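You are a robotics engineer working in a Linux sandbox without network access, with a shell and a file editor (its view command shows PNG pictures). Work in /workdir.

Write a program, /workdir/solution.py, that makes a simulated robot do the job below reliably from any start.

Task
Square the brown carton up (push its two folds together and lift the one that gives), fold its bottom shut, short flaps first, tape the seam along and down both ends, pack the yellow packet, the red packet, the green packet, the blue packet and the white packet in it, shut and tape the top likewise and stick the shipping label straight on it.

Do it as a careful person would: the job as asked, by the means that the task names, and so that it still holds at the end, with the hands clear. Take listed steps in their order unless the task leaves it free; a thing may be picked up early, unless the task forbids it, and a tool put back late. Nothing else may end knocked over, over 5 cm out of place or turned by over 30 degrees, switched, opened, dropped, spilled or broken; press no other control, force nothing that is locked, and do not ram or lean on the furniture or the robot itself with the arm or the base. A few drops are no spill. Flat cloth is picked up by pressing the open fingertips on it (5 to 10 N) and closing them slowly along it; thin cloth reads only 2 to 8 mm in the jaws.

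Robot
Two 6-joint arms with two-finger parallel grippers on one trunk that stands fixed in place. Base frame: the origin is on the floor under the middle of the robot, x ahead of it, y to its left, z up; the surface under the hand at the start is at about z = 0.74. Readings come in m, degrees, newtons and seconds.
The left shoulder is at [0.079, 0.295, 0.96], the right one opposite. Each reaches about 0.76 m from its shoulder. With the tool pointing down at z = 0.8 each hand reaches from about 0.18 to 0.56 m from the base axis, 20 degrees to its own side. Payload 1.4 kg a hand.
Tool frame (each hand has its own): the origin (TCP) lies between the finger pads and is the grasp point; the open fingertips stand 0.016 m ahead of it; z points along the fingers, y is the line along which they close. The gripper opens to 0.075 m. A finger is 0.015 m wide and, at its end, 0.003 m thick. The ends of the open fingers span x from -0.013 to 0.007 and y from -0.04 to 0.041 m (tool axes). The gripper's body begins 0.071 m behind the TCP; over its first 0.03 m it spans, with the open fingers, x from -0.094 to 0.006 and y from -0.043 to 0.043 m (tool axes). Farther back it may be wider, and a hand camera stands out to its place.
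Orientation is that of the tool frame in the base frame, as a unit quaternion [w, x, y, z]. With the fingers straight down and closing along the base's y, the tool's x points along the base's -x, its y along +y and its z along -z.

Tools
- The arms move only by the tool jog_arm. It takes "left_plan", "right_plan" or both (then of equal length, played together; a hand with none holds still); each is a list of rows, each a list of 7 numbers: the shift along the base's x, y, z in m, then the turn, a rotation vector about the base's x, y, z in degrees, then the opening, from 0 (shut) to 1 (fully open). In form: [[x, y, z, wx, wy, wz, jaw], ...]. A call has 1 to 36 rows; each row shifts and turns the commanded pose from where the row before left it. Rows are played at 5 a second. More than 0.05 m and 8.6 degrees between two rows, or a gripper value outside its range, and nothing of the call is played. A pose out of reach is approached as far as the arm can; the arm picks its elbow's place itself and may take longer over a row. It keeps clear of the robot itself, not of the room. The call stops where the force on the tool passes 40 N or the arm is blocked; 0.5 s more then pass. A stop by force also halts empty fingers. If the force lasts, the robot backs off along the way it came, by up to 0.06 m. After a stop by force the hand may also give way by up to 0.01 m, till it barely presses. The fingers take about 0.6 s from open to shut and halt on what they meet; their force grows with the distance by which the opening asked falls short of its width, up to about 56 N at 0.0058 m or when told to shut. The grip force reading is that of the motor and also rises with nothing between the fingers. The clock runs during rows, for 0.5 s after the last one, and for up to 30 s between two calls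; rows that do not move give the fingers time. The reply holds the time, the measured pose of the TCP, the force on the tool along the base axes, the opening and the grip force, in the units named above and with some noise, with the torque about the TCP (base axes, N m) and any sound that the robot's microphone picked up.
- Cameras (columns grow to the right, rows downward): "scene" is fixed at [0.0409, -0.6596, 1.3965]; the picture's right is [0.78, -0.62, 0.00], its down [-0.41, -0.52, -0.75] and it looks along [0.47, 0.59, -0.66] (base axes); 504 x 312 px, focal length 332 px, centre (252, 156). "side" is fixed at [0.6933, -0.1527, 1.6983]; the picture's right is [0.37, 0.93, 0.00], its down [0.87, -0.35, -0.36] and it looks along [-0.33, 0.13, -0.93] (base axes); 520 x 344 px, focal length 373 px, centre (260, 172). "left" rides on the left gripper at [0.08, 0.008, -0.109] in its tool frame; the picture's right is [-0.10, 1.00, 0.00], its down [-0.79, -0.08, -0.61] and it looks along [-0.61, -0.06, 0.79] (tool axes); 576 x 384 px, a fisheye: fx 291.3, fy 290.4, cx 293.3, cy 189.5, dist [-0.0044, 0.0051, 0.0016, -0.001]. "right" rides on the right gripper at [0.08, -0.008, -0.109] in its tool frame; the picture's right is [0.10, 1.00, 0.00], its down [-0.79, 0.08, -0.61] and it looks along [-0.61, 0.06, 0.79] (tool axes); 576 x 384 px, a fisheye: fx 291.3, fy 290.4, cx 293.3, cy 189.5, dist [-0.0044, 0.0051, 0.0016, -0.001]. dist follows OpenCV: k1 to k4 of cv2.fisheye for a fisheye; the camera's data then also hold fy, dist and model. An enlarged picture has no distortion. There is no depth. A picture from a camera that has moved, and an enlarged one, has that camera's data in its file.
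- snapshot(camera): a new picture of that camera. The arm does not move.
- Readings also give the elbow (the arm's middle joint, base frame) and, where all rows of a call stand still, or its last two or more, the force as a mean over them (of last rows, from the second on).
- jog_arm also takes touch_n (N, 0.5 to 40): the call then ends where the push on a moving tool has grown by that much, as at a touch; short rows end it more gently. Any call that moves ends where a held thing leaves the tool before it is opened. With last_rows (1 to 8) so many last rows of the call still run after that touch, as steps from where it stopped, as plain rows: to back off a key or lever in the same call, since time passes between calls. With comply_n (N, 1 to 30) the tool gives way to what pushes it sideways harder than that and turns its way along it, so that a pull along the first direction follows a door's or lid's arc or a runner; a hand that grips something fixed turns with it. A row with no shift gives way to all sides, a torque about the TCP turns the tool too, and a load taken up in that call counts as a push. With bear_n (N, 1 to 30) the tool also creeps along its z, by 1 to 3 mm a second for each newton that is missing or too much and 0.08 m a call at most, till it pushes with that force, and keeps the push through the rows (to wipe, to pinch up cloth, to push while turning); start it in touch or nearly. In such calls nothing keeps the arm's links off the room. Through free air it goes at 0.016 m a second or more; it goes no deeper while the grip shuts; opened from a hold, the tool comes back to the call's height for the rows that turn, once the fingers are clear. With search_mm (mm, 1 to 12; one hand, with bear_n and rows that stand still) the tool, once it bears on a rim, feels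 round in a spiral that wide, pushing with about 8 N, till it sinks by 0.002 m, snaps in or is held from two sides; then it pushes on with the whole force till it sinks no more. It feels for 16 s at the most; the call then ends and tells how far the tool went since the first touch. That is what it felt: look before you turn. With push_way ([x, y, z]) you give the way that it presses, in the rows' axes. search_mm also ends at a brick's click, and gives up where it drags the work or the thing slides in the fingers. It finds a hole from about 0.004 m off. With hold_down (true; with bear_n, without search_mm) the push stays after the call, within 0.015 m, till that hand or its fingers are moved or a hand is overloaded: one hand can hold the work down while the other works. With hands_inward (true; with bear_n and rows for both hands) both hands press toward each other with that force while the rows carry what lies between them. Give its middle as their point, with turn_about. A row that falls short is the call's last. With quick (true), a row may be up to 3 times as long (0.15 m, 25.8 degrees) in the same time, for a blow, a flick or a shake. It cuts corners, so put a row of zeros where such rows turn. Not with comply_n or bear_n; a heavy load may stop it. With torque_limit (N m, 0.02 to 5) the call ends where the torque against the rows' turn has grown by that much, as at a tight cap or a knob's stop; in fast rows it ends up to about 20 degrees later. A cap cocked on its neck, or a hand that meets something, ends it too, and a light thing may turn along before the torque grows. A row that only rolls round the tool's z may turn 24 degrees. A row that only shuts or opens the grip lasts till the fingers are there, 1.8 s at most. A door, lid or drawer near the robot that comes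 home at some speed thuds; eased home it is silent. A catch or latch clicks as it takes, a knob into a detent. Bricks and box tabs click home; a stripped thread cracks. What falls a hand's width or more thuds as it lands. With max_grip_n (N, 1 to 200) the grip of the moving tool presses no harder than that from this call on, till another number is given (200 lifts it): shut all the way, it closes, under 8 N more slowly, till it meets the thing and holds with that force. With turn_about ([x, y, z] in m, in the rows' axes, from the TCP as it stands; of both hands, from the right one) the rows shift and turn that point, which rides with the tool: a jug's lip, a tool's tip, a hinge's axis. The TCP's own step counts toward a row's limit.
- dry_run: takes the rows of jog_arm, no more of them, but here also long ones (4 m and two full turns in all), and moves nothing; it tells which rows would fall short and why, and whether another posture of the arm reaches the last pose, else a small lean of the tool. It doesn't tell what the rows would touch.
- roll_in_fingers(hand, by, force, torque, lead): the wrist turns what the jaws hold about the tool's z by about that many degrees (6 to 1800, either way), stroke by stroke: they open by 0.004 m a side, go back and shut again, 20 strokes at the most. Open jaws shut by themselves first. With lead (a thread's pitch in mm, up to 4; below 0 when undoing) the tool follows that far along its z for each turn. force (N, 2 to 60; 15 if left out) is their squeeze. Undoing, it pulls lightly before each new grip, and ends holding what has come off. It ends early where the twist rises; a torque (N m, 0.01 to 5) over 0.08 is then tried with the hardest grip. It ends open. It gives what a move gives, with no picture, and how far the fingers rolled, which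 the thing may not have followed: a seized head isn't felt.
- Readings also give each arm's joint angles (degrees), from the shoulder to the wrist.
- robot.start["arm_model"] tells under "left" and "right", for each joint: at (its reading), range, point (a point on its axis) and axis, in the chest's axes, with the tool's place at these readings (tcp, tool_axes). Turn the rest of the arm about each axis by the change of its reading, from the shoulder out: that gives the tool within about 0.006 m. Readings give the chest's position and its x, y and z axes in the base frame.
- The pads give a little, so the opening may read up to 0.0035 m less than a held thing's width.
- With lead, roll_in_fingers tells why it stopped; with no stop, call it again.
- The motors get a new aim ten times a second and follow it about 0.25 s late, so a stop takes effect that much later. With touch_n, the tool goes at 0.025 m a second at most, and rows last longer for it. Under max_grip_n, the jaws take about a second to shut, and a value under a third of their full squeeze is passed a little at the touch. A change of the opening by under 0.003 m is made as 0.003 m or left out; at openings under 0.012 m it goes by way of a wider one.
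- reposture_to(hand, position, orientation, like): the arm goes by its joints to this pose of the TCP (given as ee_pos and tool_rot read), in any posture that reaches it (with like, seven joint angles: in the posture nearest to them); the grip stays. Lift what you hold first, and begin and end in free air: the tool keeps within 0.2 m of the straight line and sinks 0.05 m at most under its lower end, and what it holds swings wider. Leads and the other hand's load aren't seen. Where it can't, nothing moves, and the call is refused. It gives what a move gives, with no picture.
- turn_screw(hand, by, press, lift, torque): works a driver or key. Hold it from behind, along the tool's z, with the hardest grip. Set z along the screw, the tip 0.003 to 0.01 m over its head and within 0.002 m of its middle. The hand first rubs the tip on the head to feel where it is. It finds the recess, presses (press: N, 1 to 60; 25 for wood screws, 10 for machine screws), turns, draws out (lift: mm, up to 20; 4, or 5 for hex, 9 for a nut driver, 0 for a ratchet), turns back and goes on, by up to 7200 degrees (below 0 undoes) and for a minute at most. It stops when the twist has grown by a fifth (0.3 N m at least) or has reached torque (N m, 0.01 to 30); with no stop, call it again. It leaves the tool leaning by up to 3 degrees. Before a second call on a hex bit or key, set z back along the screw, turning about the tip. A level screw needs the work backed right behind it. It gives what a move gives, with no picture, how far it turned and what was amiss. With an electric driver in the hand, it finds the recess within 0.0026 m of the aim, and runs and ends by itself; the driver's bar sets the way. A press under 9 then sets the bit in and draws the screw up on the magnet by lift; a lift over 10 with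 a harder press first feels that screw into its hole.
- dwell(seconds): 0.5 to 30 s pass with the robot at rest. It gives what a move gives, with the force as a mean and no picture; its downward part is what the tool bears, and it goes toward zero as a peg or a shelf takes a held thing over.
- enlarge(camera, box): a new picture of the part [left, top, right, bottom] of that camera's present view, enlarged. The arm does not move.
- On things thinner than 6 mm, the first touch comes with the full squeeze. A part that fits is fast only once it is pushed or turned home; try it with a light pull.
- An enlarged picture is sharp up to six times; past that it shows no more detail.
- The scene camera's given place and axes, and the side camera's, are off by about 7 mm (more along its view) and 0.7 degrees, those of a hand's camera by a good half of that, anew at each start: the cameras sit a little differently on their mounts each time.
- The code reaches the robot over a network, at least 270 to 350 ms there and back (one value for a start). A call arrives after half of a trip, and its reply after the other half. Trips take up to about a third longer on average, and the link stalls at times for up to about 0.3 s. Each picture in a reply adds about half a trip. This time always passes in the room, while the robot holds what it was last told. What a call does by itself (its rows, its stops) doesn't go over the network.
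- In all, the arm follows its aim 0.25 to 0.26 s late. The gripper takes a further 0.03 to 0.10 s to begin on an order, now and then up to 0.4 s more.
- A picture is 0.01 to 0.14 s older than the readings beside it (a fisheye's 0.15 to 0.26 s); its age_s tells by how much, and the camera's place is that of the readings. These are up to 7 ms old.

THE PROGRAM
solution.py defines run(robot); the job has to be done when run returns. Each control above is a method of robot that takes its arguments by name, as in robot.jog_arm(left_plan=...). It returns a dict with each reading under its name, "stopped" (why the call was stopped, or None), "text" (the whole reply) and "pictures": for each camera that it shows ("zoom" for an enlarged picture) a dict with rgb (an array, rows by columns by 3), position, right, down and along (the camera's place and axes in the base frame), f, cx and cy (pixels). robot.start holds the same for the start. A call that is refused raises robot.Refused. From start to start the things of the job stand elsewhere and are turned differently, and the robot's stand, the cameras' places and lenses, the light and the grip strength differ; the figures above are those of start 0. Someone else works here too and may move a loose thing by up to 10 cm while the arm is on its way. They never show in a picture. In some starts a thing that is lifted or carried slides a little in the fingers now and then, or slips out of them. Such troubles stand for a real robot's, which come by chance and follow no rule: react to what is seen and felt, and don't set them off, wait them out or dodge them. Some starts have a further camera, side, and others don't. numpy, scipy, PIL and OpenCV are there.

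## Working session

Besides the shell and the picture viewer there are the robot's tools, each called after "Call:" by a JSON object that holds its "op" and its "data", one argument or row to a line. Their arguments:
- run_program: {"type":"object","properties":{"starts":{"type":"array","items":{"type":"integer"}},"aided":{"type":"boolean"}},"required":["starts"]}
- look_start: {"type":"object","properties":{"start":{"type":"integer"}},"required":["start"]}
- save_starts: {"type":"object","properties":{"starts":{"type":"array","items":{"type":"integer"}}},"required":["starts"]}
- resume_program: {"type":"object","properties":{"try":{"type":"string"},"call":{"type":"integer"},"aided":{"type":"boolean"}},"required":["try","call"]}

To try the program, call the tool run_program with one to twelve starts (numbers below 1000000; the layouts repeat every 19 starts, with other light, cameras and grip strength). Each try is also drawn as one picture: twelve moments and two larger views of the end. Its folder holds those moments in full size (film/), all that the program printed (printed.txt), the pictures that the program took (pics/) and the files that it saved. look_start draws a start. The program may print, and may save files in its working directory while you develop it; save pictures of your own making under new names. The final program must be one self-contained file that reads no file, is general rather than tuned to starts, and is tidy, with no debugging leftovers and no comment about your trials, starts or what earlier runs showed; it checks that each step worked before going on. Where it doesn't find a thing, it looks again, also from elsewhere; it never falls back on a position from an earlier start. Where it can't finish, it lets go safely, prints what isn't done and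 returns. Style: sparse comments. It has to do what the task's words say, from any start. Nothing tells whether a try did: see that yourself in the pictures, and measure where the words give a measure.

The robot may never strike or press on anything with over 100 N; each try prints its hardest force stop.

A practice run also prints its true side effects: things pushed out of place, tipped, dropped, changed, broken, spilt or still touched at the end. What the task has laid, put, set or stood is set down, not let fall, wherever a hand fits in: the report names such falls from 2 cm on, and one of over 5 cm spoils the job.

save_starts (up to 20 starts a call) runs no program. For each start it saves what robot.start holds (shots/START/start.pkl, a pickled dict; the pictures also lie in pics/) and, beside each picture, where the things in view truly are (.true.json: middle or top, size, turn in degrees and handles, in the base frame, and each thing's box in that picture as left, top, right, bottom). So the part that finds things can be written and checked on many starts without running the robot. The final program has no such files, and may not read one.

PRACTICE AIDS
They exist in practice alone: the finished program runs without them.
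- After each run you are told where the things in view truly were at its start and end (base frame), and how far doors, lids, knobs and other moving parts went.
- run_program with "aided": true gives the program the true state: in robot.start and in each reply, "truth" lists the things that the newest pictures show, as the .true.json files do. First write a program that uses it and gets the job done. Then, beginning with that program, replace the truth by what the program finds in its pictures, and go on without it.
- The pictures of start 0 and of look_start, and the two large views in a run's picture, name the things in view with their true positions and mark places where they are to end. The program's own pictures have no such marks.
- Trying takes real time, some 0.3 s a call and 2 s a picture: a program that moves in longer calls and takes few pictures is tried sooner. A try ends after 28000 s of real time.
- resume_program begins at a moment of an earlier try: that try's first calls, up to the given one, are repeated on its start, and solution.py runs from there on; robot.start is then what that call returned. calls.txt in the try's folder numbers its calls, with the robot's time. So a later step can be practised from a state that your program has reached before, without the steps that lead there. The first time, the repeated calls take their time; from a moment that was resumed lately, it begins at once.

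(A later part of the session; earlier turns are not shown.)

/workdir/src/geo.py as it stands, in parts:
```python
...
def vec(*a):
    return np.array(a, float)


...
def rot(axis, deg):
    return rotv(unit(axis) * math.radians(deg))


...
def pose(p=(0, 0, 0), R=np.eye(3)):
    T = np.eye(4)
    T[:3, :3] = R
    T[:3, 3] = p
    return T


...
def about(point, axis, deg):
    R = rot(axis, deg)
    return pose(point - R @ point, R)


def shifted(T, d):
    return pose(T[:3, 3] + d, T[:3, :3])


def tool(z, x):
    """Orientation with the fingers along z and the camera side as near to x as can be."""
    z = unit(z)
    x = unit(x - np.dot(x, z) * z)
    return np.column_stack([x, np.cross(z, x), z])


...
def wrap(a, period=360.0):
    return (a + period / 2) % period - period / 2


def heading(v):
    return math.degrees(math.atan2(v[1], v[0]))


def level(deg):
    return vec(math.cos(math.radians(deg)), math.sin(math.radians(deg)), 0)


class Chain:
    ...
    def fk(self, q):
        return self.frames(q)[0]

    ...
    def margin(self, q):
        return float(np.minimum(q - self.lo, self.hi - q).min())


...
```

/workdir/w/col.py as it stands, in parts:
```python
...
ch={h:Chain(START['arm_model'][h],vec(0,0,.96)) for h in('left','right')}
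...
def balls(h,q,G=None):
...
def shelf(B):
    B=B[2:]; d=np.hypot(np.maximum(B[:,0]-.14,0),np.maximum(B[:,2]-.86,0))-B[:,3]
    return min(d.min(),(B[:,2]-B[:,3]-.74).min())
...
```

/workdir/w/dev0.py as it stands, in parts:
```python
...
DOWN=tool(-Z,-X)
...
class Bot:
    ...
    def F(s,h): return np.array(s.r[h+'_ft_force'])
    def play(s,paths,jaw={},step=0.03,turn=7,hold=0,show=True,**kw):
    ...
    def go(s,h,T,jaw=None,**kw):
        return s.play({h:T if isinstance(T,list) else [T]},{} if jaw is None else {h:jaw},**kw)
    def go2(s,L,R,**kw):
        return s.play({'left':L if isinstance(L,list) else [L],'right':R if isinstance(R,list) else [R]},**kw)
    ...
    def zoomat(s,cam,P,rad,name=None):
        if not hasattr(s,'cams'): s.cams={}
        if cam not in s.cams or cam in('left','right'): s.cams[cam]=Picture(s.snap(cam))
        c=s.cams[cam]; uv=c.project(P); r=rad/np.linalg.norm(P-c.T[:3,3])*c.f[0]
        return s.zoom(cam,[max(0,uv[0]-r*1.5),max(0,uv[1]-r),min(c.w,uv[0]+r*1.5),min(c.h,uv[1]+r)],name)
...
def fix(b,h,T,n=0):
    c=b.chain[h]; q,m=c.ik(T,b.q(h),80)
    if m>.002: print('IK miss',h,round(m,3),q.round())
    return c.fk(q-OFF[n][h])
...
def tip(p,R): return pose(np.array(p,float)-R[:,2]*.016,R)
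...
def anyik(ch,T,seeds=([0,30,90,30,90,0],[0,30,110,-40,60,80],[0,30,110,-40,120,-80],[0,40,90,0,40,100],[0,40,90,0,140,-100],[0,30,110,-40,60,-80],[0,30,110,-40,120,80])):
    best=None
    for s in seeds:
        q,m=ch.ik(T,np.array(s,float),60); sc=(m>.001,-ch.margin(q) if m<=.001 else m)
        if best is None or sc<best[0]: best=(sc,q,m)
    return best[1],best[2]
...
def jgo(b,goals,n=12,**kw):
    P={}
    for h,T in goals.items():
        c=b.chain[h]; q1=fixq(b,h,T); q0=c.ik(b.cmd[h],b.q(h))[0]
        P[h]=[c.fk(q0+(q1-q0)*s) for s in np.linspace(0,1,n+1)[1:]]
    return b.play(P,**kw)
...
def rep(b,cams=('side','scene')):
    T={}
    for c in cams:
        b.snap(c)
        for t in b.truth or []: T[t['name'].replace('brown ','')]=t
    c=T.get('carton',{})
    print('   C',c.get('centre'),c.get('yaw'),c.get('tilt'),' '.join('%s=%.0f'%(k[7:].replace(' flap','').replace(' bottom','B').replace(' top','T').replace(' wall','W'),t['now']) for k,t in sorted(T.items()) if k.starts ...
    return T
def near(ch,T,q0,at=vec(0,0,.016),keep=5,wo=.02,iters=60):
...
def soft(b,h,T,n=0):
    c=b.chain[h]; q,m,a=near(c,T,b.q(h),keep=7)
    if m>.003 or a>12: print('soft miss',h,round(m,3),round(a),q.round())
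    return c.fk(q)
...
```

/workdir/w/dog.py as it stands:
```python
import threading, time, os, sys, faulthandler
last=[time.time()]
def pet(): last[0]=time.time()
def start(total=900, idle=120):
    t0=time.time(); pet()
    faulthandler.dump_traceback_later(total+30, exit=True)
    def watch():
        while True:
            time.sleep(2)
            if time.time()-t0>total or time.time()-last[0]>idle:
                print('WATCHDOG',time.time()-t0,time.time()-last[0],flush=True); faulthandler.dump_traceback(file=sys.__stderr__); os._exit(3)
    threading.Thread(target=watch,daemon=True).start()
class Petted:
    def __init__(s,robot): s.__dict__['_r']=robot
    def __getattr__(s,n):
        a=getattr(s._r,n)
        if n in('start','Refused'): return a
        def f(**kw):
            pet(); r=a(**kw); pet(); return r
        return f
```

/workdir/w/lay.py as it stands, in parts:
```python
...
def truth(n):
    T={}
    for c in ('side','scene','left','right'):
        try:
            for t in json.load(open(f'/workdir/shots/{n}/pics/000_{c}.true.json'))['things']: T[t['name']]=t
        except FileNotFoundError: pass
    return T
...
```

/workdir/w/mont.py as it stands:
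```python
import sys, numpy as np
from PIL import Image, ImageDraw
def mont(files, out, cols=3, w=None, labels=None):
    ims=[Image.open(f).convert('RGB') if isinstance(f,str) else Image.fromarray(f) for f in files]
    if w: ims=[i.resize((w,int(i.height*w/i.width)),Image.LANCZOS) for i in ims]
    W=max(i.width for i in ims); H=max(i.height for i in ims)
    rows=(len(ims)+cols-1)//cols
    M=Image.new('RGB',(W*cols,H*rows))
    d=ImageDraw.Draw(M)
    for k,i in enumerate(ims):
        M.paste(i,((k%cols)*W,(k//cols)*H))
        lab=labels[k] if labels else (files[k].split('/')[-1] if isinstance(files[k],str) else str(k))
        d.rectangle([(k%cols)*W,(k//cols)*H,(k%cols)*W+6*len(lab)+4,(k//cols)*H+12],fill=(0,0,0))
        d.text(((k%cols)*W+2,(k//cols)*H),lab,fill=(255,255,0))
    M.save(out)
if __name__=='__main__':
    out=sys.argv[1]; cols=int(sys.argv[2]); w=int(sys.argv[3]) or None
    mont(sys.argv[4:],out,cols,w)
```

```bash
cd /workdir/w; cat t4.py; cat lay.py; cat t10.py; cat ../runs/018_start0/solution.py; cat ../runs/009_start0/solution.py
```

```text
from dev0 import *
import itertools
ch={h:Chain(START['arm_model'][h],vec(0,0,.96)) for h in('left','right')}
def path(c,yaw,s,psi,b0,b1,cam,slide):
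    u=level(yaw); v=np.cross(Z,u); out=[]
    for th in np.linspace(0,90,5):
        k=th/90; piv=vec(c[0],c[1],.74)+v*(.1355-slide*k)
        M=about(piv,u,-th); hinge=piv-v*.186+Z*.175
        M=M@about(hinge,u,-(b0+(b1-b0)*k))
        z=v*math.cos(math.radians(psi))+u*math.sin(math.radians(psi))
        out.append(M@pose(hinge-v*.07+u*s,tool(z,cam*np.cross(Z,z))))
    return out
for c,yaw in(((.393,-.13),-103),((.393,-.13),-90),((.45,-.15),-90),((.33,-.13),-90),((.4,-.2),-80),((.4,-.2),-60),((.48,-.2),-75)):
    h='left'; res=[]
    for s,psi,cam,b0 in itertools.product((-.07,-.03),(45,60,70),(1,),(0,15)):
        P=path(c,yaw,s,psi,b0,0,cam,.23); q,m=anyik(ch[h],P[0]); mg=99; Q=[]
        for T in P:
            q,m=ch[h].ik(T,q,80); mg=min(mg,ch[h].margin(q) if m<.001 else -m*1000); Q.append(q)
        res.append((round(mg,1),s,psi,cam,b0,Q[0].round().astype(int),Q[-1].round().astype(int),ch[h].frames(Q[0])[1][4].round(2)))
    res.sort(key=lambda r:-r[0]); print(c,yaw,h)
    for r in res[:3]: print('    ',*r)
from dev0 import *
from mont import mont
def truth(n):
    T={}
    for c in ('side','scene','left','right'):
        try:
            for t in json.load(open(f'/workdir/shots/{n}/pics/000_{c}.true.json'))['things']: T[t['name']]=t
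        except FileNotFoundError: pass
    return T
if __name__=='__main__':
  ims=[]; s=.0032
  for n in range(19):
    S=pickle.load(open(f'../shots/{n}/start.pkl','rb')); T=truth(n)
    cam='side' if 'side' in S['pictures'] else 'scene'; pic=Picture(S['pictures'][cam])
    A,B=np.meshgrid(np.arange(.85,0,-s),np.arange(.5,-.7,-s),indexing='ij'); P=np.stack([A,B,A*0+.745],-1)
    uv=pic.project(P).astype(np.float32); im=cv2.remap(pic.rgb,uv[...,0],uv[...,1],cv2.INTER_LINEAR)
    px=lambda p:(int((.5-p[1])/s),int((.85-p[0])/s))
    def rect(c,yaw,a,b,col):
        u=level(yaw); v=np.cross(Z,u); cv2.polylines(im,[np.array([px(np.array(c)+u*a*i/2+v*b*j/2) for i,j in((1,1),(1,-1),(-1,-1),(-1,1))])],True,col,1)
    for k,t in T.items():
        if k=='brown carton': rect(np.array(t['centre'])+level(t['yaw'])*.085,t['yaw'],.41,.27,(0,255,255))
        elif 'packet' in k or 'feeder' in k or 'gun' in k: rect(t['centre'],t['yaw'],*t['size'][:2],(255,0,255))
    for y in(-.3,0,.3): cv2.circle(im,px((.06,y)),4,(0,255,0),-1); cv2.circle(im,px((.4,y)),2,(0,255,0),-1)
    ims.append(im)
  mont(ims,'a.png',5)
from col import *
from lay import truth
def poly(c,yaw,a,b): u=level(yaw); v=np.cross(Z,u); return np.array([(vec(*c[:2],0)+u*a*i/2+v*b*j/2)[:2] for i,j in((1,1),(1,-1),(-1,-1),(-1,1))],np.float32)
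def dist(A,B): return min(min(-cv2.pointPolygonTest(A,tuple(map(float,p)),True) for p in B),min(-cv2.pointPolygonTest(B,tuple(map(float,p)),True) for p in A))
for x,yaw in((.34,-45),(.36,-45),(.38,-45),(.36,-52)):
  o=[]
  for n in range(19):
    P=[poly(t['centre'],t['yaw'],.095,.05) for k,t in truth(n).items() if k.endswith(' packet') and 'goal' not in k]
    for y in np.arange(-.12,-.35,-.005):
        if min(dist(poly((x,y),yaw,.248,.177),p) for p in P)>.015: break
    o.append(int(round(y*1000)))
  print(x,yaw,o)
import sys; sys.path.insert(0,'/workdir/w')
from dev0 import *
def run(robot):
    sys.stdout=open('log.txt','w',buffering=1)
    b=Bot(robot,400,'011_start0')
    u=level(-89); v=np.cross(Z,u); c=vec(.377,-.099,.74)
    Lf=c-u*.12+v*.03
    RR=lambda a:rot(v,a)@tool(-Z,-v)
    L=lambda s,a=20,z=.0:fix(b,'left',tip(Lf+u*s+Z*z,RR(-a)))
    R=lambda s,z,a:fix(b,'right',tip(Lf+u*s+Z*z+v*.005,RR(a)))
    arc=lambda th,ds=0:R(.085+.24+.17*math.cos(math.radians(th))+ds,.17*math.sin(math.radians(th))-.02,0)
    cam=('side',)
    b.go('right',[arc(50,.03)]); 
    b.go('right',[arc(t) for t in range(60,121,10)],step=.01); b.carton(cam)
    b.robot.dwell(seconds=15); b.carton(cam)
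    b.go('right',[arc(90,.01),arc(60,.03)],step=.01); b.carton(cam)
    for th,a in ((131,62),(141,66)):
        p=[arc(t) for t in range(60,th,10)]
        b.go2([L(.085,a,.022)]*len(p),p,step=.01); b.carton(cam); b.zoomat('side',c+Z*.08+u*.05,.22,'a%d'%a)
        b.go('right',[arc(100,.01),arc(60,.03)],step=.01); b.carton(cam)
    b.go('left',L(.04,50,.06)); b.carton(); b.zoomat('side',c+Z*.08+u*.05,.22,'a7')
import sys; sys.path.insert(0,'/workdir/w')
from dev0 import *
def run(robot):
    sys.stdout=open('log.txt','w',buffering=1)
    b=Bot(robot,400)
    u=level(-89); v=np.cross(Z,u); c=vec(.377,-.099,.74)
    Lf=c-u*.12+v*.03
    RR=lambda a:rot(v,a)@tool(-Z,-v)
    L=lambda s,a=20,z=.0:fix(b,'left',tip(Lf+u*s+Z*z,RR(-a)))
    R=lambda s,z,a:fix(b,'right',tip(Lf+u*s+Z*z+v*.005,RR(a)))
    pol=lambda s0,d,be,a:R(s0+d*math.cos(math.radians(be))+.006*math.sin(math.radians(be)),d*math.sin(math.radians(be)),a)
    b.go2(L(-.015,z=.12),R(.422,.12,15),jaw={'left':0,'right':0},show=False)
    b.go2(L(-.015,z=.001),R(.422,0,15),hold=2)
    b.go2(L(.012),R(.392,-.002,15),step=.006); b.go2(L(.012,z=-.006),R(.392,-.002,15))
    B=np.arange(2,27,2)
    b.go2([L(.012,z=-.006)]*len(B),[pol(0,.392,x,15-x*.4) for x in B]); b.carton(); b.zoomat('side',c+Z*.08+u*.05,.22,'a0')
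    for d in (.38,.37,.36,.35,.34,.32):
        b.go('right',pol(0,d,26,4),step=.004,hold=2); b.carton(('side',))
    b.zoomat('side',c+Z*.08+u*.05,.22,'a1')
    b.go2(L(.09,40),pol(.08,.31,33,0),step=.008); b.carton(); b.zoomat('side',c+Z*.08+u*.05,.22,'a2')
    for k,(d,be) in enumerate(((.285,35.5),(.26,39),(.24,41.5))):
        b.go2(L(.09,52),pol(.08,d,be,0),step=.008); b.carton()
        if k==2:b.zoomat('side',c+Z*.08+u*.05,.22,'a3')
        b.go('right',pol(.08,d+.09,be-8,0),step=.008); b.carton()
    b.zoomat('side',c+Z*.08+u*.05,.22,'a4')
    robot.dwell(seconds=15); b.carton();b.zoomat('scene',c+Z*.08,.25,'a5')
```

```bash
cd /workdir/w; cat > t12.py <<'E'
from col import *
from lay import truth
import itertools
def path(c,yaw,s,psi,cam,c1,yaw1,far=.1355,H=.186,n=5):
    out=[]
    u0=level(yaw); p0=vec(c[0],c[1],.74)+np.cross(Z,u0)*far; u1=level(yaw1); p1=vec(c1[0],c1[1],.74)-np.cross(Z,u1)*.088
    for k in np.linspace(0,1,n):
        u=level(yaw+(yaw1-yaw)*k); v=np.cross(Z,u); piv=p0+(p1-p0)*k
        M=about(piv,u,-90*k); hinge=piv-v*H+Z*.175
        z=v*math.cos(math.radians(psi))+u*math.sin(math.radians(psi))
        out.append(M@about(hinge,u,-15*(1-k))@pose(hinge-v*.068+u*s,tool(z,cam*np.cross(Z,z))))
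    return out
def ev(h,P):
    P=[shifted(P[0],-P[0][:3,2]*.06)]+P
    q,m=anyik(ch[h],P[1]); mg=99; Q=[]; sh=1; tr=1
    for T in P:
        q,m=ch[h].ik(T,q,80); mg=min(mg,ch[h].margin(q) if m<.001 else -m*1000); Q.append(q); B=balls(h,q); sh=min(sh,shelf(B)); tr=min(tr,(np.hypot(B[2:,0],B[2:,1])-B[2:,3]).min())
    return mg,sh,tr,Q
if __name__=='__main__':
  for n in range(19):
    t=truth(n)['brown carton']; yaw=t['yaw']; c=np.array(t['centre'])+level(yaw)*.09
    o=''
    for h,ss,ps in(('left',(-.045,),(45,60,75)),('right',(.045,),(0,-20,-40,-60))):
        res=[]
        for s,psi,cam in itertools.product(ss,ps,(1,-1)):
            mg,sh,tr,Q=ev(h,path(c,yaw,s,psi,cam,(.36,-.19),-47)); res.append((min(mg,sh*1000+5,25),round(mg),round(sh*1000),round(tr,2),psi,cam))
        res.sort(key=lambda r:-r[0]); o+='  %s %s %s'%(h[0],res[0][1:],res[1][1:])
    print(n,c[:2].round(2),yaw,o)
E
python3 t12.py 2>&1 | sed 's/np.float64//g'
```

```text
0 [ 0.38 -0.19] -89.0   l (32, 36, (0.03), 45, 1) (17, 28, (0.08), 60, 1)  r (-31, 52, (0.13), 0, -1) (-116, 51, (0.2), -20, -1)
1 [ 0.36 -0.12] -90.0   l (17, 36, (0.03), 45, 1) (6, 28, (0.08), 60, 1)  r (1, 41, (0.04), 0, -1) (-116, 52, (0.13), -20, -1)
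2 [ 0.4  -0.17] -90.0   l (29, 36, (0.06), 45, 1) (15, 35, (0.11), 60, 1)  r (-7, 49, (0.12), 0, -1) (-80, 43, (0.16), 0, 1)
3 [ 0.46 -0.27] -90.0   l (27, 52, (0.12), 60, 1) (19, 58, (0.14), 75, 1)  r (-58, 58, (0.13), 0, 1) (-79, 58, (0.25), 0, -1)
4 [ 0.5  -0.14] -57.0   l (37, 38, (0.09), 60, 1) (24, 50, (0.08), 45, 1)  r (1, 58, (0.25), 0, -1) (-38, 58, (0.26), 0, 1)
5 [ 0.41 -0.28] -93.0   l (26, 38, (0.1), 60, 1) (18, 38, (0.06), 45, 1)  r (-78, 41, (0.21), 0, -1) (-85, 54, (0.02), 0, 1)
6 [ 0.47 -0.29] -81.0   l (35, 43, (0.1), 60, 1) (24, 58, (0.13), 75, 1)  r (-38, 58, (0.18), 0, 1) (-61, 58, (0.2), 0, -1)
7 [ 0.27 -0.26] -94.0   l (38, 35, (-0.03), 45, 1) (22, 28, (-0.01), 60, 1)  r (-35, 35, (0.15), 0, -1) (-82, 34, (0.09), 0, 1)
8 [ 0.35 -0.15] -88.0   l (27, 36, (0.01), 45, 1) (14, 28, (0.06), 60, 1)  r (1, 41, (0.08), 0, -1) (-101, 27, (0.18), -20, 1)
9 [ 0.37 -0.2 ] -79.0   l (31, 37, (0.0), 45, 1) (25, 29, (0.03), 60, 1)  r (-33, 52, (0.17), 0, -1) (-38, 52, (0.17), 0, 1)
10 [ 0.42 -0.15] -72.0   l (31, 37, (0.04), 45, 1) (24, 29, (0.06), 60, 1)  r (-66, 58, (0.19), 0, 1) (-85, 58, (0.2), -20, 1)
11 [ 0.44 -0.17] -52.0   l (27, 30, (0.05), 60, 1) (26, 23, (0.06), 75, 1)  r (-31, 58, (0.19), 0, -1) (-38, 58, (0.25), 0, 1)
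12 [ 0.36 -0.2 ] -69.0   l (35, 29, (0.01), 60, 1) (20, 38, (-0.01), 45, 1)  r (-38, 53, (0.14), 0, 1) (-156, 58, (0.25), -20, 1)
13 [ 0.35 -0.23] -99.0   l (29, 36, (0.04), 45, 1) (16, 28, (0.09), 60, 1)  r (1, 38, (0.07), 0, -1) (-116, 45, (0.18), -20, -1)
14 [ 0.35 -0.21] -99.0   l (27, 36, (0.04), 45, 1) (14, 29, (0.09), 60, 1)  r (1, 40, (0.06), 0, -1) (-116, 52, (0.15), -20, -1)
15 [ 0.33 -0.32] -90.0   l (32, 28, (0.03), 60, 1) (20, 19, (0.06), 75, 1)  r (-38, 37, (0.16), 0, 1) (-132, 34, (0.26), -20, 1)
16 [ 0.34 -0.2 ] -65.0   l (28, 29, (-0.02), 60, 1) (20, 19, (0.01), 75, 1)  r (-38, 52, (0.15), 0, 1) (-142, 54, (0.25), -20, 1)
17 [ 0.35 -0.14] -87.0   l (26, 36, (0.01), 45, 1) (13, 28, (0.06), 60, 1)  r (1, 41, (0.07), 0, -1) (-116, 52, (0.17), -20, -1)
18 [ 0.5  -0.32] -90.0   l (36, 58, (0.13), 60, 1) (29, 58, (0.15), 75, 1)  r (-38, 58, (0.2), 0, 1) (-65, 58, (0.23), 0, -1)
```

```bash
cd /workdir; ls runs/047_start0 runs/047_start0/pics | head -40; python3 w/mont.py /workdir/w/a.png 2 700 runs/047_start0/a3.png runs/047_start0/a4.png shots/3/pics/000_side.png shots/7/pics/000_scene.png 2>&1 | tail -1
```

```text
runs/047_start0:
a0.png
a1.png
a2.png
a3.png
a4.png
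a5.png
calls.txt
film
film.png
log.txt
pics
printed.txt
solution.py
state.pkl

runs/047_start0/pics:
251_right.json
251_right.png
257_left.json
257_left.png
260_left.json
260_left.png
264_left.json
264_left.png
269_right.json
269_right.png
272_left.json
272_left.png
274_left.json
274_left.png
275_right.json
275_right.png
279_left.json
279_left.png
280_side.json
280_side.png
281_scene.json
281_scene.png
284_left.json
```

View /workdir/w/a.png

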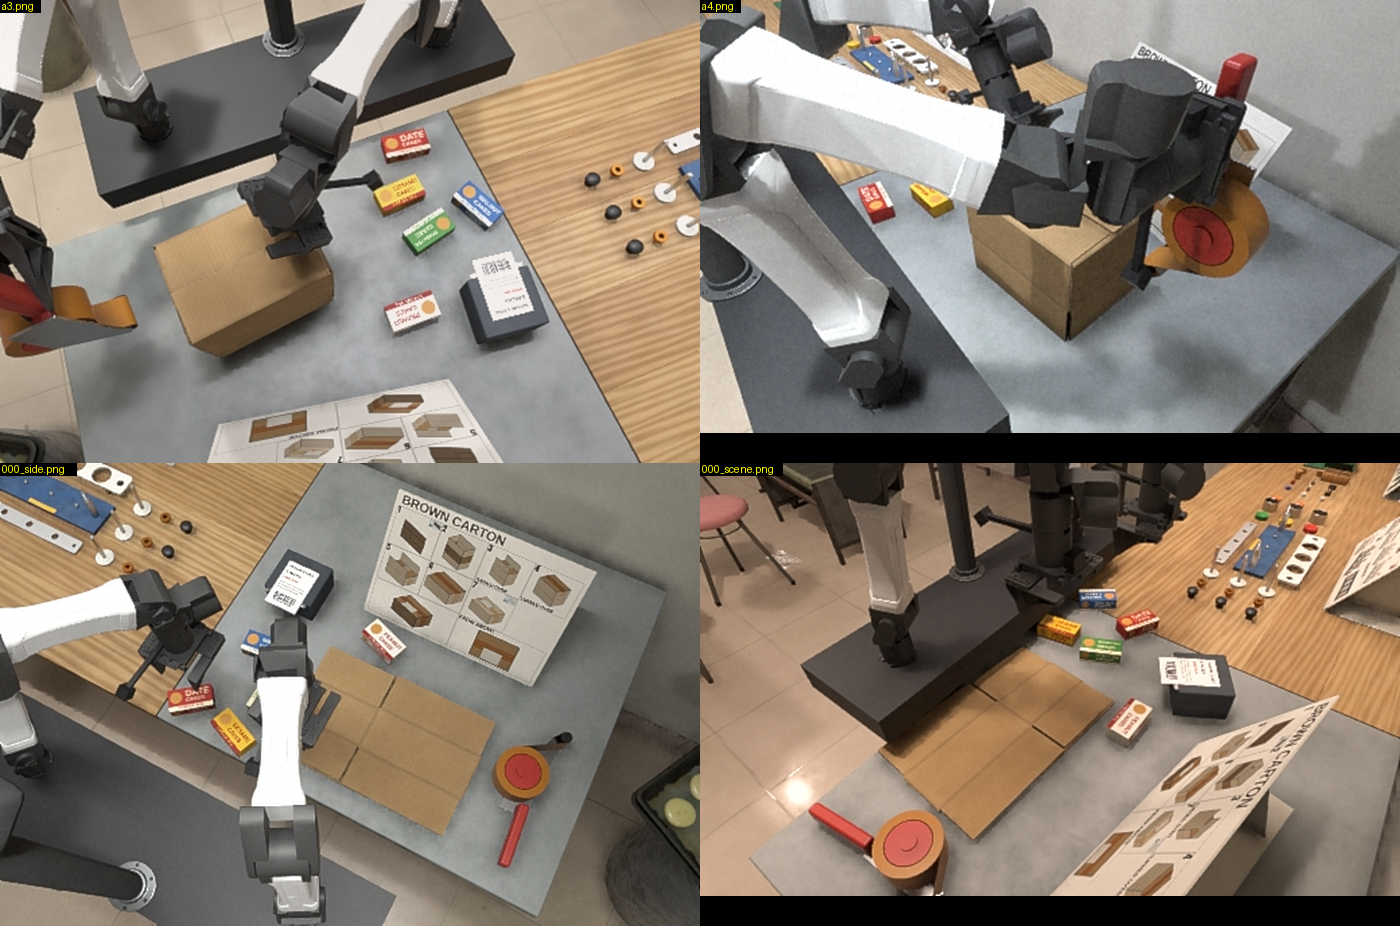

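```bash
cd /workdir
cat >> w/dev0.py <<'E'
tn=lambda a: math.tan(math.radians(a)); sn=lambda a: math.sin(math.radians(a)); cs=lambda a: math.cos(math.radians(a))
def cpose(b,c0,yaw0):
    T=rep(b); W={k[7:12].strip():np.array(t['centre']) for k,t in T.items() if k.endswith('wall')}
    if 'carton' in T: W['front']=np.array(T['carton']['centre'])
    if b.r['time_s']==0 or len(W)<4: print('   walls',W); return c0,yaw0
    c=sum(W.values())/4; d=W['right']-W['left']; yaw=yaw0+wrap(heading(d)-yaw0,180)
    print('   pose',c.round(4),round(yaw,1)); return vec(c[0],c[1],c0[2]),yaw
def flaps(b,c,yaw,tag='a'):
    u=level(yaw); v=np.cross(Z,u); SG={'left':-1,'right':1}
    b.jaw={'left':0,'right':0}
    def P(h,a,w,z,t,fw,x): return fix(b,h,soft(b,h,tip(c+u*a+v*w+Z*z,rot(u,fw)@tool(-Z+u*tn(t),x))))
    def S(h,th,r=.06): return P(h,SG[h]*(.126-r*sn(th)),-.025,r*cs(th),-SG[h]*(30-15*max(0,th)/120),15*(h=='right'),-v)
    def both(f,args,**kw): b.play({h:[f(h,*a) for a in args] for h in SG},**kw)
    Q=lambda h,a,z,t:P(h,SG[h]*a,-.025,z,-SG[h]*t,20*(h=='right'),-v)
    G={}
    for h in SG:
        T=tip(c+u*SG[h]*.17-v*.025+Z*.07,rot(u,20*(h=='right'))@tool(-Z-SG[h]*u*tn(25),-v)); G[h]=b.chain[h].fk(near(b.chain[h],T,vec(60,10,100,40,90,90) if h=='left' else vec(0,30,70,70,80,-40),keep=7)[0])
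    jgo(b,G)
    both(S,[(-15,.065)])
    both(S,[(t,) for t in range(0,121,15)],step=.01); rep(b)
    both(Q,[(.075,.03,20),(.09,.11,25)],step=.02); c,yaw=cpose(b,c,yaw); u=level(yaw); v=np.cross(Z,u)
    H=lambda a,w,z,t=35,fw=25: P('right',a,w,z,-t,fw,-u)
    def G(sg,phi,back=0,off=0):
        hinge=c+sg*v*.0865; R=tool(-Z+u*tn(62),-u); return about(hinge,u,sg*phi)@pose(hinge-u*.097+Z*.062-R[:,2]*back+sg*v*off,R)
    N=lambda *a: fix(b,'left',G(-1,*a)); F=lambda *a: fix(b,'left',G(1,*a))
    b.go('left',shifted(b.cmd['left'],-u*.1),show=False)
    jgo(b,{'left':G(-1,0,.07)},jaw={'left':.55})
    b.go2([N(0,.07),N(0,.05)],[H(.03,0,.12,25,30),H(-.06,.03,.11,30,30)])
    b.go2([N(0,.02),N(0)],[H(-.06,.035,.04),H(-.06,.035,-.014)],step=.015)
    b.go('left',N(0),jaw=0,hold=5,max_grip_n=15); rep(b); b.zoomat('side',c,.2,tag+'0')
    b.go('left',[N(p) for p in(15,30,45)],turn=5); rep(b)
    b.go2([N(55),N(65),N(73)],[H(-.055,.045,.01),H(-.04,.045,.05),H(.06,0,.10,25,30)]); rep(b)
    b.go('right',[H(.075,-.035,.06,15,20),H(.075,-.035,.026,15,20)]); rep(b)
    b.go('left',[N(73,0,.002),N(70,0,.006),N(66,0,.008)],jaw=.5,hold=2); b.go('left',N(66,.07,.008)); rep(b)
    b.go('right',H(.075,-.04,-.006,15,20),step=.01); c,yaw=cpose(b,c,yaw); u=level(yaw); v=np.cross(Z,u); b.zoomat('side',c,.2,tag+'1')
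    jgo(b,{'left':G(1,0,.07)},jaw={'left':.55})
    b.go('left',[F(0,.02),F(0)],step=.015,show=False)
    b.go('left',F(0),jaw=0,hold=5,max_grip_n=15); rep(b)
    b.go('left',[F(p) for p in(10,20,40,60,80)],turn=5); rep(b); b.zoomat('side',c,.2,tag+'2')
    b.go('left',[F(60),F(42)],turn=6); b.go('left',F(42),jaw=.55,hold=3); c,yaw=cpose(b,c,yaw); u=level(yaw); v=np.cross(Z,u)
    b.go('left',F(42,.07),show=False)
    L=lambda a,w,z: P('left',a,w,z,28,0,-u)
    b.go('left',[L(-.085,.012,.085)],jaw=1)
    b.go('left',[L(-.085,.01,.04),L(-.085,0,-.006)],step=.012); rep(b)
    b.go('right',[H(.1,-.03,.06,15,20),H(.18,0,.09,0,25)]); b.zoomat('side',c,.2,tag+'3')
    return cpose(b,c,yaw)
def standup(b,c,yaw,c1,yaw1,far=.1355,psi=60):
    u0=level(yaw); p0=vec(c[0],c[1],.74)+np.cross(Z,u0)*far; p1=vec(c1[0],c1[1],.74)-np.cross(Z,level(yaw1))*.088
    def G(th,bend,back=0,dz=0,entry=False):
        k=th/90; u=level(yaw+(yaw1-yaw)*k*k); v=np.cross(Z,u); piv=p0+(p1-p0)*k; hinge=piv-v*.186+Z*.175
        M=about(piv,u,-th); p=hinge-v*.068-u*.045; z=v*cs(psi)+u*sn(psi)
        T=M@about(p if entry else hinge,u,-bend)@pose(p,tool(z,np.cross(Z,z)))
        return shifted(T,-T[:3,2]*back+Z*dz)
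    jgo(b,{'left':G(0,15,.11,dz=.08,entry=True),'right':pose(vec(.3,-.5,.98),DOWN)},jaw={'left':.55})
    b.go('left',[fix(b,'left',G(0,12,.1,entry=True))])
    b.go('left',fix(b,'left',G(0,12,entry=True)),step=.015); rep(b)
    b.go('left',b.cmd['left'],0,hold=6,max_grip_n=25)
    for ths in(range(0,46,5),range(50,91,5)):
        b.go('left',[fix(b,'left',G(t,15*(1-t/90))) for t in ths],step=.015); rep(b)
    b.go('left',b.cmd['left'],.45,hold=4)
    b.go('left',fix(b,'left',G(90,0,.03,dz=.05)),step=.01)
E
cat > solution.py <<'E'
import sys; sys.path.insert(0,'/workdir/w')
from dev0 import *
def run(robot):
    sys.stdout=open('log.txt','w',buffering=1)
    b=Bot(robot,900,'018_start0')
    b.go2(shifted(b.cmd['left'],vec(0,.04,.17)),shifted(b.cmd['right'],vec(-.03,-.04,.05)),show=False)
    standup(b,vec(.397,-.203,.74),-83,vec(.36,-.17,0),-47)
    c,yaw=cpose(b,vec(.36,-.17,.927),-47)
    b.go('left',shifted(b.cmd['left'],-level(yaw)*.12+Z*.02),show=False)
    flaps(b,c,yaw)
E
cd w; python3 fake0.py 0; grep -i "miss\|reach" /tmp/fk/log.txt | head -20
```

```text
soft miss right 0.0 18 [ -8.  25.  69.  81.  60. -50.]
soft miss right 0.0 16 [ -7.  24.  72.  81.  60. -49.]
soft miss right 0.0 13 [ -5.  23.  74.  81.  61. -48.]
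soft miss right 0.0 15 [ -4.  13.  75.  81.  58. -44.]
```

Call:
{"op": "resume_program", "data": {
  "try": "018_start0",
  "call": 83,
  "aided": true
}}

```text
start 0: the program ran to its end; ended at 283 s after 74 calls; force stops 0; side effects: ct carton back bottom is still touched; ct carton front bottom is still touched; picture: runs/054_start0/film.png
truly, at the start (base frame, m): brown carton middle [0.377, -0.099, 0.742], turned -89.0 degrees; yellow packet middle [0.328, 0.108, 0.757], turned 93.0 degrees; brown carton inside top [0.332, -0.1, 0.828], turned -89.0 degrees; red packet middle [0.227, 0.166, 0.757], turned 83.0 degrees; green packet middle [0.424, 0.13, 0.757], turned -78.0 degrees; blue packet middle [0.408, 0.246, 0.757], turned 23.0 degrees; white packet middle [0.558, 0.033, 0.757], turned -92.0 degrees; shipping label middle [0.582, 0.194, 0.815], turned -97.0 degrees; brown carton left bottom flap middle [0.286, -0.066, 0.749], turned to 0.0 degrees (shut 90.0, open 0.0); brown carton front bottom flap middle [0.283, -0.101, 0.742], turned to 0.0 degrees (shut 90.0, open 0.0); brown carton left wall middle [0.376, -0.064, 0.749], turned to 2.0 degrees (shut 90.0, open 0.0); brown carton back bottom flap middle [0.286, -0.271, 0.752], turned to 0.0 degrees (shut 90.0, open 0.0); brown carton left top flap middle [0.466, -0.062, 0.749], turned to 0.0 degrees (shut 90.0, open 0.0); label feeder middle [0.608, 0.191, 0.777], turned -97.0 degrees; brown carton front top flap middle [0.471, -0.097, 0.742], turned to 0.0 degrees (shut 90.0, open 0.0); brown carton back wall middle [0.38, -0.269, 0.752], turned to 178.0 degrees (shut 90.0, open 0.0)
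truly, at the end (base frame, m): brown carton middle [0.309, -0.224, 0.876], turned -47.0 degrees; yellow packet middle [0.328, 0.108, 0.757], turned 93.0 degrees; brown carton inside top [0.372, -0.164, 0.921], turned -47.0 degrees; red packet middle [0.227, 0.166, 0.757], turned 83.0 degrees; green packet middle [0.424, 0.13, 0.757], turned -78.0 degrees; blue packet middle [0.408, 0.246, 0.757], turned 23.0 degrees; white packet middle [0.558, 0.033, 0.757], turned -92.0 degrees; shipping label middle [0.582, 0.194, 0.815], turned -97.0 degrees; brown carton left bottom flap middle [0.319, -0.11, 0.923], turned to 90.0 degrees (shut 90.0, open 0.0); brown carton left wall middle [0.29, -0.078, 0.876], turned to 87.9 degrees (shut 90.0, open 0.0); brown carton back bottom flap middle [0.408, -0.138, 0.931], turned to 85.2 degrees (shut 90.0, open 0.0); brown carton front bottom flap middle [0.34, -0.194, 0.927], turned to 90.3 degrees (shut 90.0, open 0.0); brown carton back wall middle [0.439, -0.109, 0.876], turned to 92.1 degrees (shut 90.0, open 0.0); brown carton right bottom flap middle [0.429, -0.223, 0.923], turned to 90.0 degrees (shut 90.0, open 0.0); brown carton left top flap middle [0.291, -0.078, 0.787], turned to 1.2 degrees (shut 90.0, open 0.0); brown carton right wall middle [0.457, -0.255, 0.876], turned to 87.9 degrees (shut 90.0, open 0.0)
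truly, parts that move: brown carton left bottom flap turns from 90 (shut) to 0 (open) degrees: 0 at the start, 0 to 118.4 on the way, 90 at the end; brown carton front bottom flap turns from 90 (shut) to 0 (open) degrees: 0 at the start, -1.6 to 90.3 on the way, 90.3 at the end; brown carton left wall turns from 90 (shut) to 0 (open) degrees: 2 at the start, 2 to 135 on the way, 87.9 at the end; brown carton back bottom flap turns from 90 (shut) to 0 (open) degrees: 0 at the start, -7.6 to 85.2 on the way, 85.2 at the end; brown carton left top flap turns from 90 (shut) to 0 (open) degrees: 0 at the start, 0 to 5.3 on the way, 1.2 at the end; brown carton front top flap turns from 90 (shut) to 0 (open) degrees: 0 at the start, 0 to 0 on the way, 0 at the end; brown carton back wall turns from 90 (shut) to 0 (open) degrees: 178 at the start, 45 to 178 on the way, 92.1 at the end; brown carton back top flap turns from 90 (shut) to 0 (open) degrees: 0 at the start, -2.8 to 3.6 on the way, 3.6 at the end
```

```bash
cd /workdir; d=$(./last); echo $d; cut -c1-190 $d/log.txt; python3 w/mont.py w/a.png 2 600 $d/a?.png
```

```text
/workdir/runs/054_start0
t168 l p[ 0.207 -0.087  1.004] e[-1. -3. -8.] er2.0 F[ 1.1 -6.1 -1.8] o0.0414 g0 q[ 86   0 147 -47 120 -70]
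t168 r p[ 0.304 -0.503  0.98 ] e[ 3.  0. -2.] er0.6 F[ 6.4 -3.4  1.3] o0.0000 g41 q[-34  16  86  77  92 -37]
t170 l p[ 0.211 -0.094  0.923] e[-3. -1. -6.] er2.4 F[-1.1  0.2  1.9] o0.0414 g0 q[ 86  24 150 -75 122 -75]
t172 l p[ 0.272 -0.171  0.924] e[0. 3. 5.] er1.7 F[-2.1  4.4  2.7] o0.0414 g0 q[ 78  36 129 -71 114 -76]
   C [0.397, -0.205, 0.742] -83.0 0 backW=96 leftW=84
t177 l p[ 0.272 -0.173  0.931] e[-0. -0. 12.] er2.5 F[-0.1 -0.3  4.1] o0.0032 g24 q[ 78  37 128 -72 114 -79]
t181 l p[ 0.354 -0.179  1.056] e[2. 1. 3.] er1.6 F[-4.4  6.6 -3.1] o0.0029 g24 q[ 64  19  93   0  99 -39]
   C [0.318, -0.236, 0.843] -74.0 48 backW=97 leftW=83 rightW=83
t186 l p[ 0.393 -0.082  1.   ] e[ 1. -2.  3.] er1.6 F[ 4.2 -4.6  2.4] o0.0032 g24 q[ 50  12 107   0  93   0]
   C [0.31, -0.238, 0.877] -47.0 90 backB=2 backW=94 leftW=86
t189 l p[ 0.393 -0.081  1.   ] e[ 1. -1.  2.] er1.0 F[ 3.1 -3.2  0.1] o0.0340 g0 q[ 50  12 107   0  93   1]
t191 l p[ 0.378 -0.063  1.063] e[ 3. -2.  1.] er1.0 F[-0.1 -0.1 -4. ] o0.0340 g0 q[ 50   4 101  13  92   1]
   C [0.311, -0.238, 0.876] -47.0 90 backW=94 leftW=86
   walls {'left': array([ 0.295, -0.094,  0.876]), 'back': array([ 0.445, -0.128,  0.876]), 'front': array([ 0.311, -0.238,  0.876])}
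t200 l p[ 0.22  -0.061  1.014] e[-0. -1.  1.] er1.6 F[-2.8  5.9 -3. ] o0.0000 g31 q[ 62   2 101  52  96 103]
t200 r p[ 0.459 -0.32   1.01 ] e[ 2. -0. -0.] er1.1 F[-8.   2.3 -4.9] o0.0000 g41 q[-10  27  65  80  61 -55]
soft miss right 0.0 18 [ -8.  25.  69.  81.  60. -50.]
t201 l p[ 0.233 -0.074  1.004] e[-5.  5. -2.] er1.8 F[-1.2 -0.3  2.3] o0.0000 g31 q[ 62   3 103  46  97 104]
t201 r p[ 0.442 -0.301  1.001] e[ 3. -1. -2.] er0.8 F[ 8.3 -1.4  2.4] o0.0000 g41 q[ -8  26  69  80  61 -53]
soft miss right 0.0 16 [ -7.  24.  72.  81.  60. -49.]
soft miss right 0.0 13 [ -5.  23.  74.  81.  61. -48.]
t205 l p[ 0.286 -0.136  0.921] e[-2. -3.  7.] er1.0 F[-0.4  0.4  6.1] o0.0000 g30 q[ 58  33  78  53  92 101]
t205 r p[ 0.392 -0.243  0.914] e[-3.  5.  3.] er1.7 F[ 0.5 -0.1  5.2] o0.0000 g41 q[  4  21  95  63  69 -44]
   C [0.3, -0.224, 0.876] -47.0 90 backW=92 leftB=118 leftW=88 rightB=117 rightW=88
soft miss right 0.0 15 [ -4.  13.  75.  81.  58. -44.]
t209 l p[ 0.276 -0.12   1.053] e[ 1. -1. -1.] er0.6 F[ 0.7 -0.4 -2.5] o0.0000 g31 q[ 59  21  69  65  95 101]
t209 r p[ 0.408 -0.263  1.047] e[ 5. -1. -3.] er0.9 F[ 0.6  1.5 -2.8] o0.0000 g42 q[ -3  14  74  80  60 -48]
   C [0.301, -0.224, 0.876] -47.0 90 backW=92 leftB=64 leftW=88 rightB=63 rightW=88
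   pose [ 0.3667 -0.1675  0.876 ] -47.3
t217 l p[ 0.191 -0.11   1.021] e[-3.  1. -4.] er1.5 F[ 0.9 -4.8  2.4] o0.0416 g0 q[ 81  -2 116   9 118  19]
t222 l p[ 0.205 -0.12   1.014] e[-1.  4. -1.] er1.0 F[-2.7  5.8 -1.5] o0.0416 g0 q[ 80   1 115   6 119  17]
t222 r p[ 0.349 -0.115  1.043] e[ 2. -1. -3.] er1.2 F[ 6.2 -0.9  2.1] o0.0000 g41 q[10 12 90 72 51 48]
t224 l p[ 0.236 -0.153  0.991] e[ 0.  4. -1.] er1.0 F[-1.5  6.9 -1.1] o0.0416 g0 q[ 76  10 111   0 115  15]
t224 r p[ 0.35  -0.108  0.927] e[-3.  3.  5.] er1.7 F[-1.2 -1.   6.6] o0.0000 g41 q[ 11  23 104  55  48  47]
t229 l p[ 0.235 -0.155  0.991] e[-1.  2. -1.] er0.5 F[1.1 1.5 0. ] o0.0029 g27 q[ 76  10 111   0 115  15]
   C [0.302, -0.222, 0.876] -47.0 90 backW=92 leftB=99 leftW=88 rightB=102
t234 l p[ 0.267 -0.126  0.977] e[-1.  0.  3.] er2.2 F[-2.6  0.1  4.8] o0.0034 g18 q[ 57   7 131 -30  79  43]
   C [0.303, -0.221, 0.876] -49.0 90 backT=4 backW=91 frontB=40 leftB=99 leftW=89 rightB=102
t237 l p[ 0.283 -0.115  0.955] e[4. 0. 6.] er3.0 F[ 0.7 -0.9  5.6] o0.0034 g12 q[ 49  22 140 -65  66  70]
t237 r p[ 0.41  -0.219  1.038] e[5. 2. 2.] er0.8 F[-6.7  2.3 -3.2] o0.0000 g42 q[-7 22 76 80 52 32]
   C [0.314, -0.222, 0.881] -48.0 90 backW=89 frontB=69 leftB=88 leftW=91 rightB=89 rightW=91
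t240 r p[ 0.388 -0.253  0.965] e[-2.  1. -0.] er1.2 F[ 6.2 -1.1  1.5] o0.0000 g42 q[-8 19 91 70 66 34]
   C [0.313, -0.222, 0.879] -48.0 90 backW=90 frontB=69 leftB=89 leftW=90 rightB=88 rightW=90
t243 l p[ 0.274 -0.118  0.963] e[-1.  1. -0.] er0.5 F[ 0.3 -0.1 -5.3] o0.0374 g0 q[ 51  16 138 -53  68  65]
t245 l p[ 0.258 -0.055  0.977] e[ 3. -2.  1.] er1.5 F[ 2.1 -4.2 -2.3] o0.0374 g0 q[ 45   1 151 -51  64  64]
   C [0.313, -0.219, 0.876] -48.0 90 backW=91 frontB=61 leftB=88 leftW=89 rightB=88 rightW=89
t247 r p[ 0.392 -0.251  0.941] e[6. 7. 7.] er2.8 F[ 3.6 -1.2  8.2] o0.0000 g41 q[-8 19 98 61 64 34]
   C [0.312, -0.22, 0.876] -48.0 90 backW=91 frontB=90 leftB=90 leftW=89 rightB=90 rightW=89
   pose [ 0.3768 -0.162   0.876 ] -47.7
t252 l p[0.333 0.008 1.028] e[-0. -3.  3.] er2.3 F[-0.2  0.2 -3.4] o0.0414 g0 q[ 46 -15 128   2  87   1]
t259 l p[ 0.374 -0.032  0.991] e[-1.  2. -1.] er0.7 F[-4.   4.2  0.3] o0.0032 g18 q[ 46   1 122  -6  88   0]
   C [0.312, -0.22, 0.876] -48.0 90 backW=91 frontB=90 leftB=90 leftW=89 rightB=90 rightW=89
t264 l p[ 0.328 -0.074  0.95 ] e[-0.  0.  9.] er7.0 F[-3.3  4.1  8.4] o0.0044 g18 q[ 75  32 129 -68 144 -71]
   C [0.31, -0.223, 0.876] -47.0 89 backB=74 backW=92 frontB=90 leftB=90 leftW=88 rightB=90 rightW=88
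t268 l p[ 0.343 -0.062  0.978] e[-1. -0.  2.] er1.3 F[ 0.2 -0.4  0.3] o0.0034 g11 q[ 66  10 126 -22 126 -31]
t270 l p[ 0.342 -0.06   0.976] e[-1.  1.  0.] er0.5 F[-0.2 -0.8 -4.4] o0.0414 g0 q[ 66   9 125 -21 125 -30]
   C [0.31, -0.222, 0.876] -47.0 90 backB=40 backW=92 frontB=90 leftB=90 leftW=88 rightB=90 rightW=88
   pose [ 0.3753 -0.165   0.876 ] -46.8
t275 l p[ 0.33  -0.095  1.034] e[10. -3.  6.] er3.3 F[-3.8  6.5 -4.1] o0.0750 g0 q[57 29 58 62 96  8]
t278 l p[ 0.313 -0.092  0.949] e[ 1.  9. 12.] er1.7 F[-1.9  6.2 22.7] o0.0748 g0 q[59 26 81 44 96  9]
   C [0.309, -0.223, 0.876] -47.0 90 backB=85 backW=92 frontB=90 leftB=90 leftW=88 rightB=90 rightW=88
t281 r p[ 0.491 -0.297  1.029] e[-2.  4. -1.] er0.8 F[-8.6  2.1 -3.4] o0.0000 g41 q[-10  31  58  76  71  35]
   C [0.309, -0.224, 0.876] -47.0 90 backB=85 backW=92 frontB=90 leftB=90 leftW=88 rightB=90 rightW=88
   pose [ 0.3737 -0.1665  0.876 ] -46.7
```

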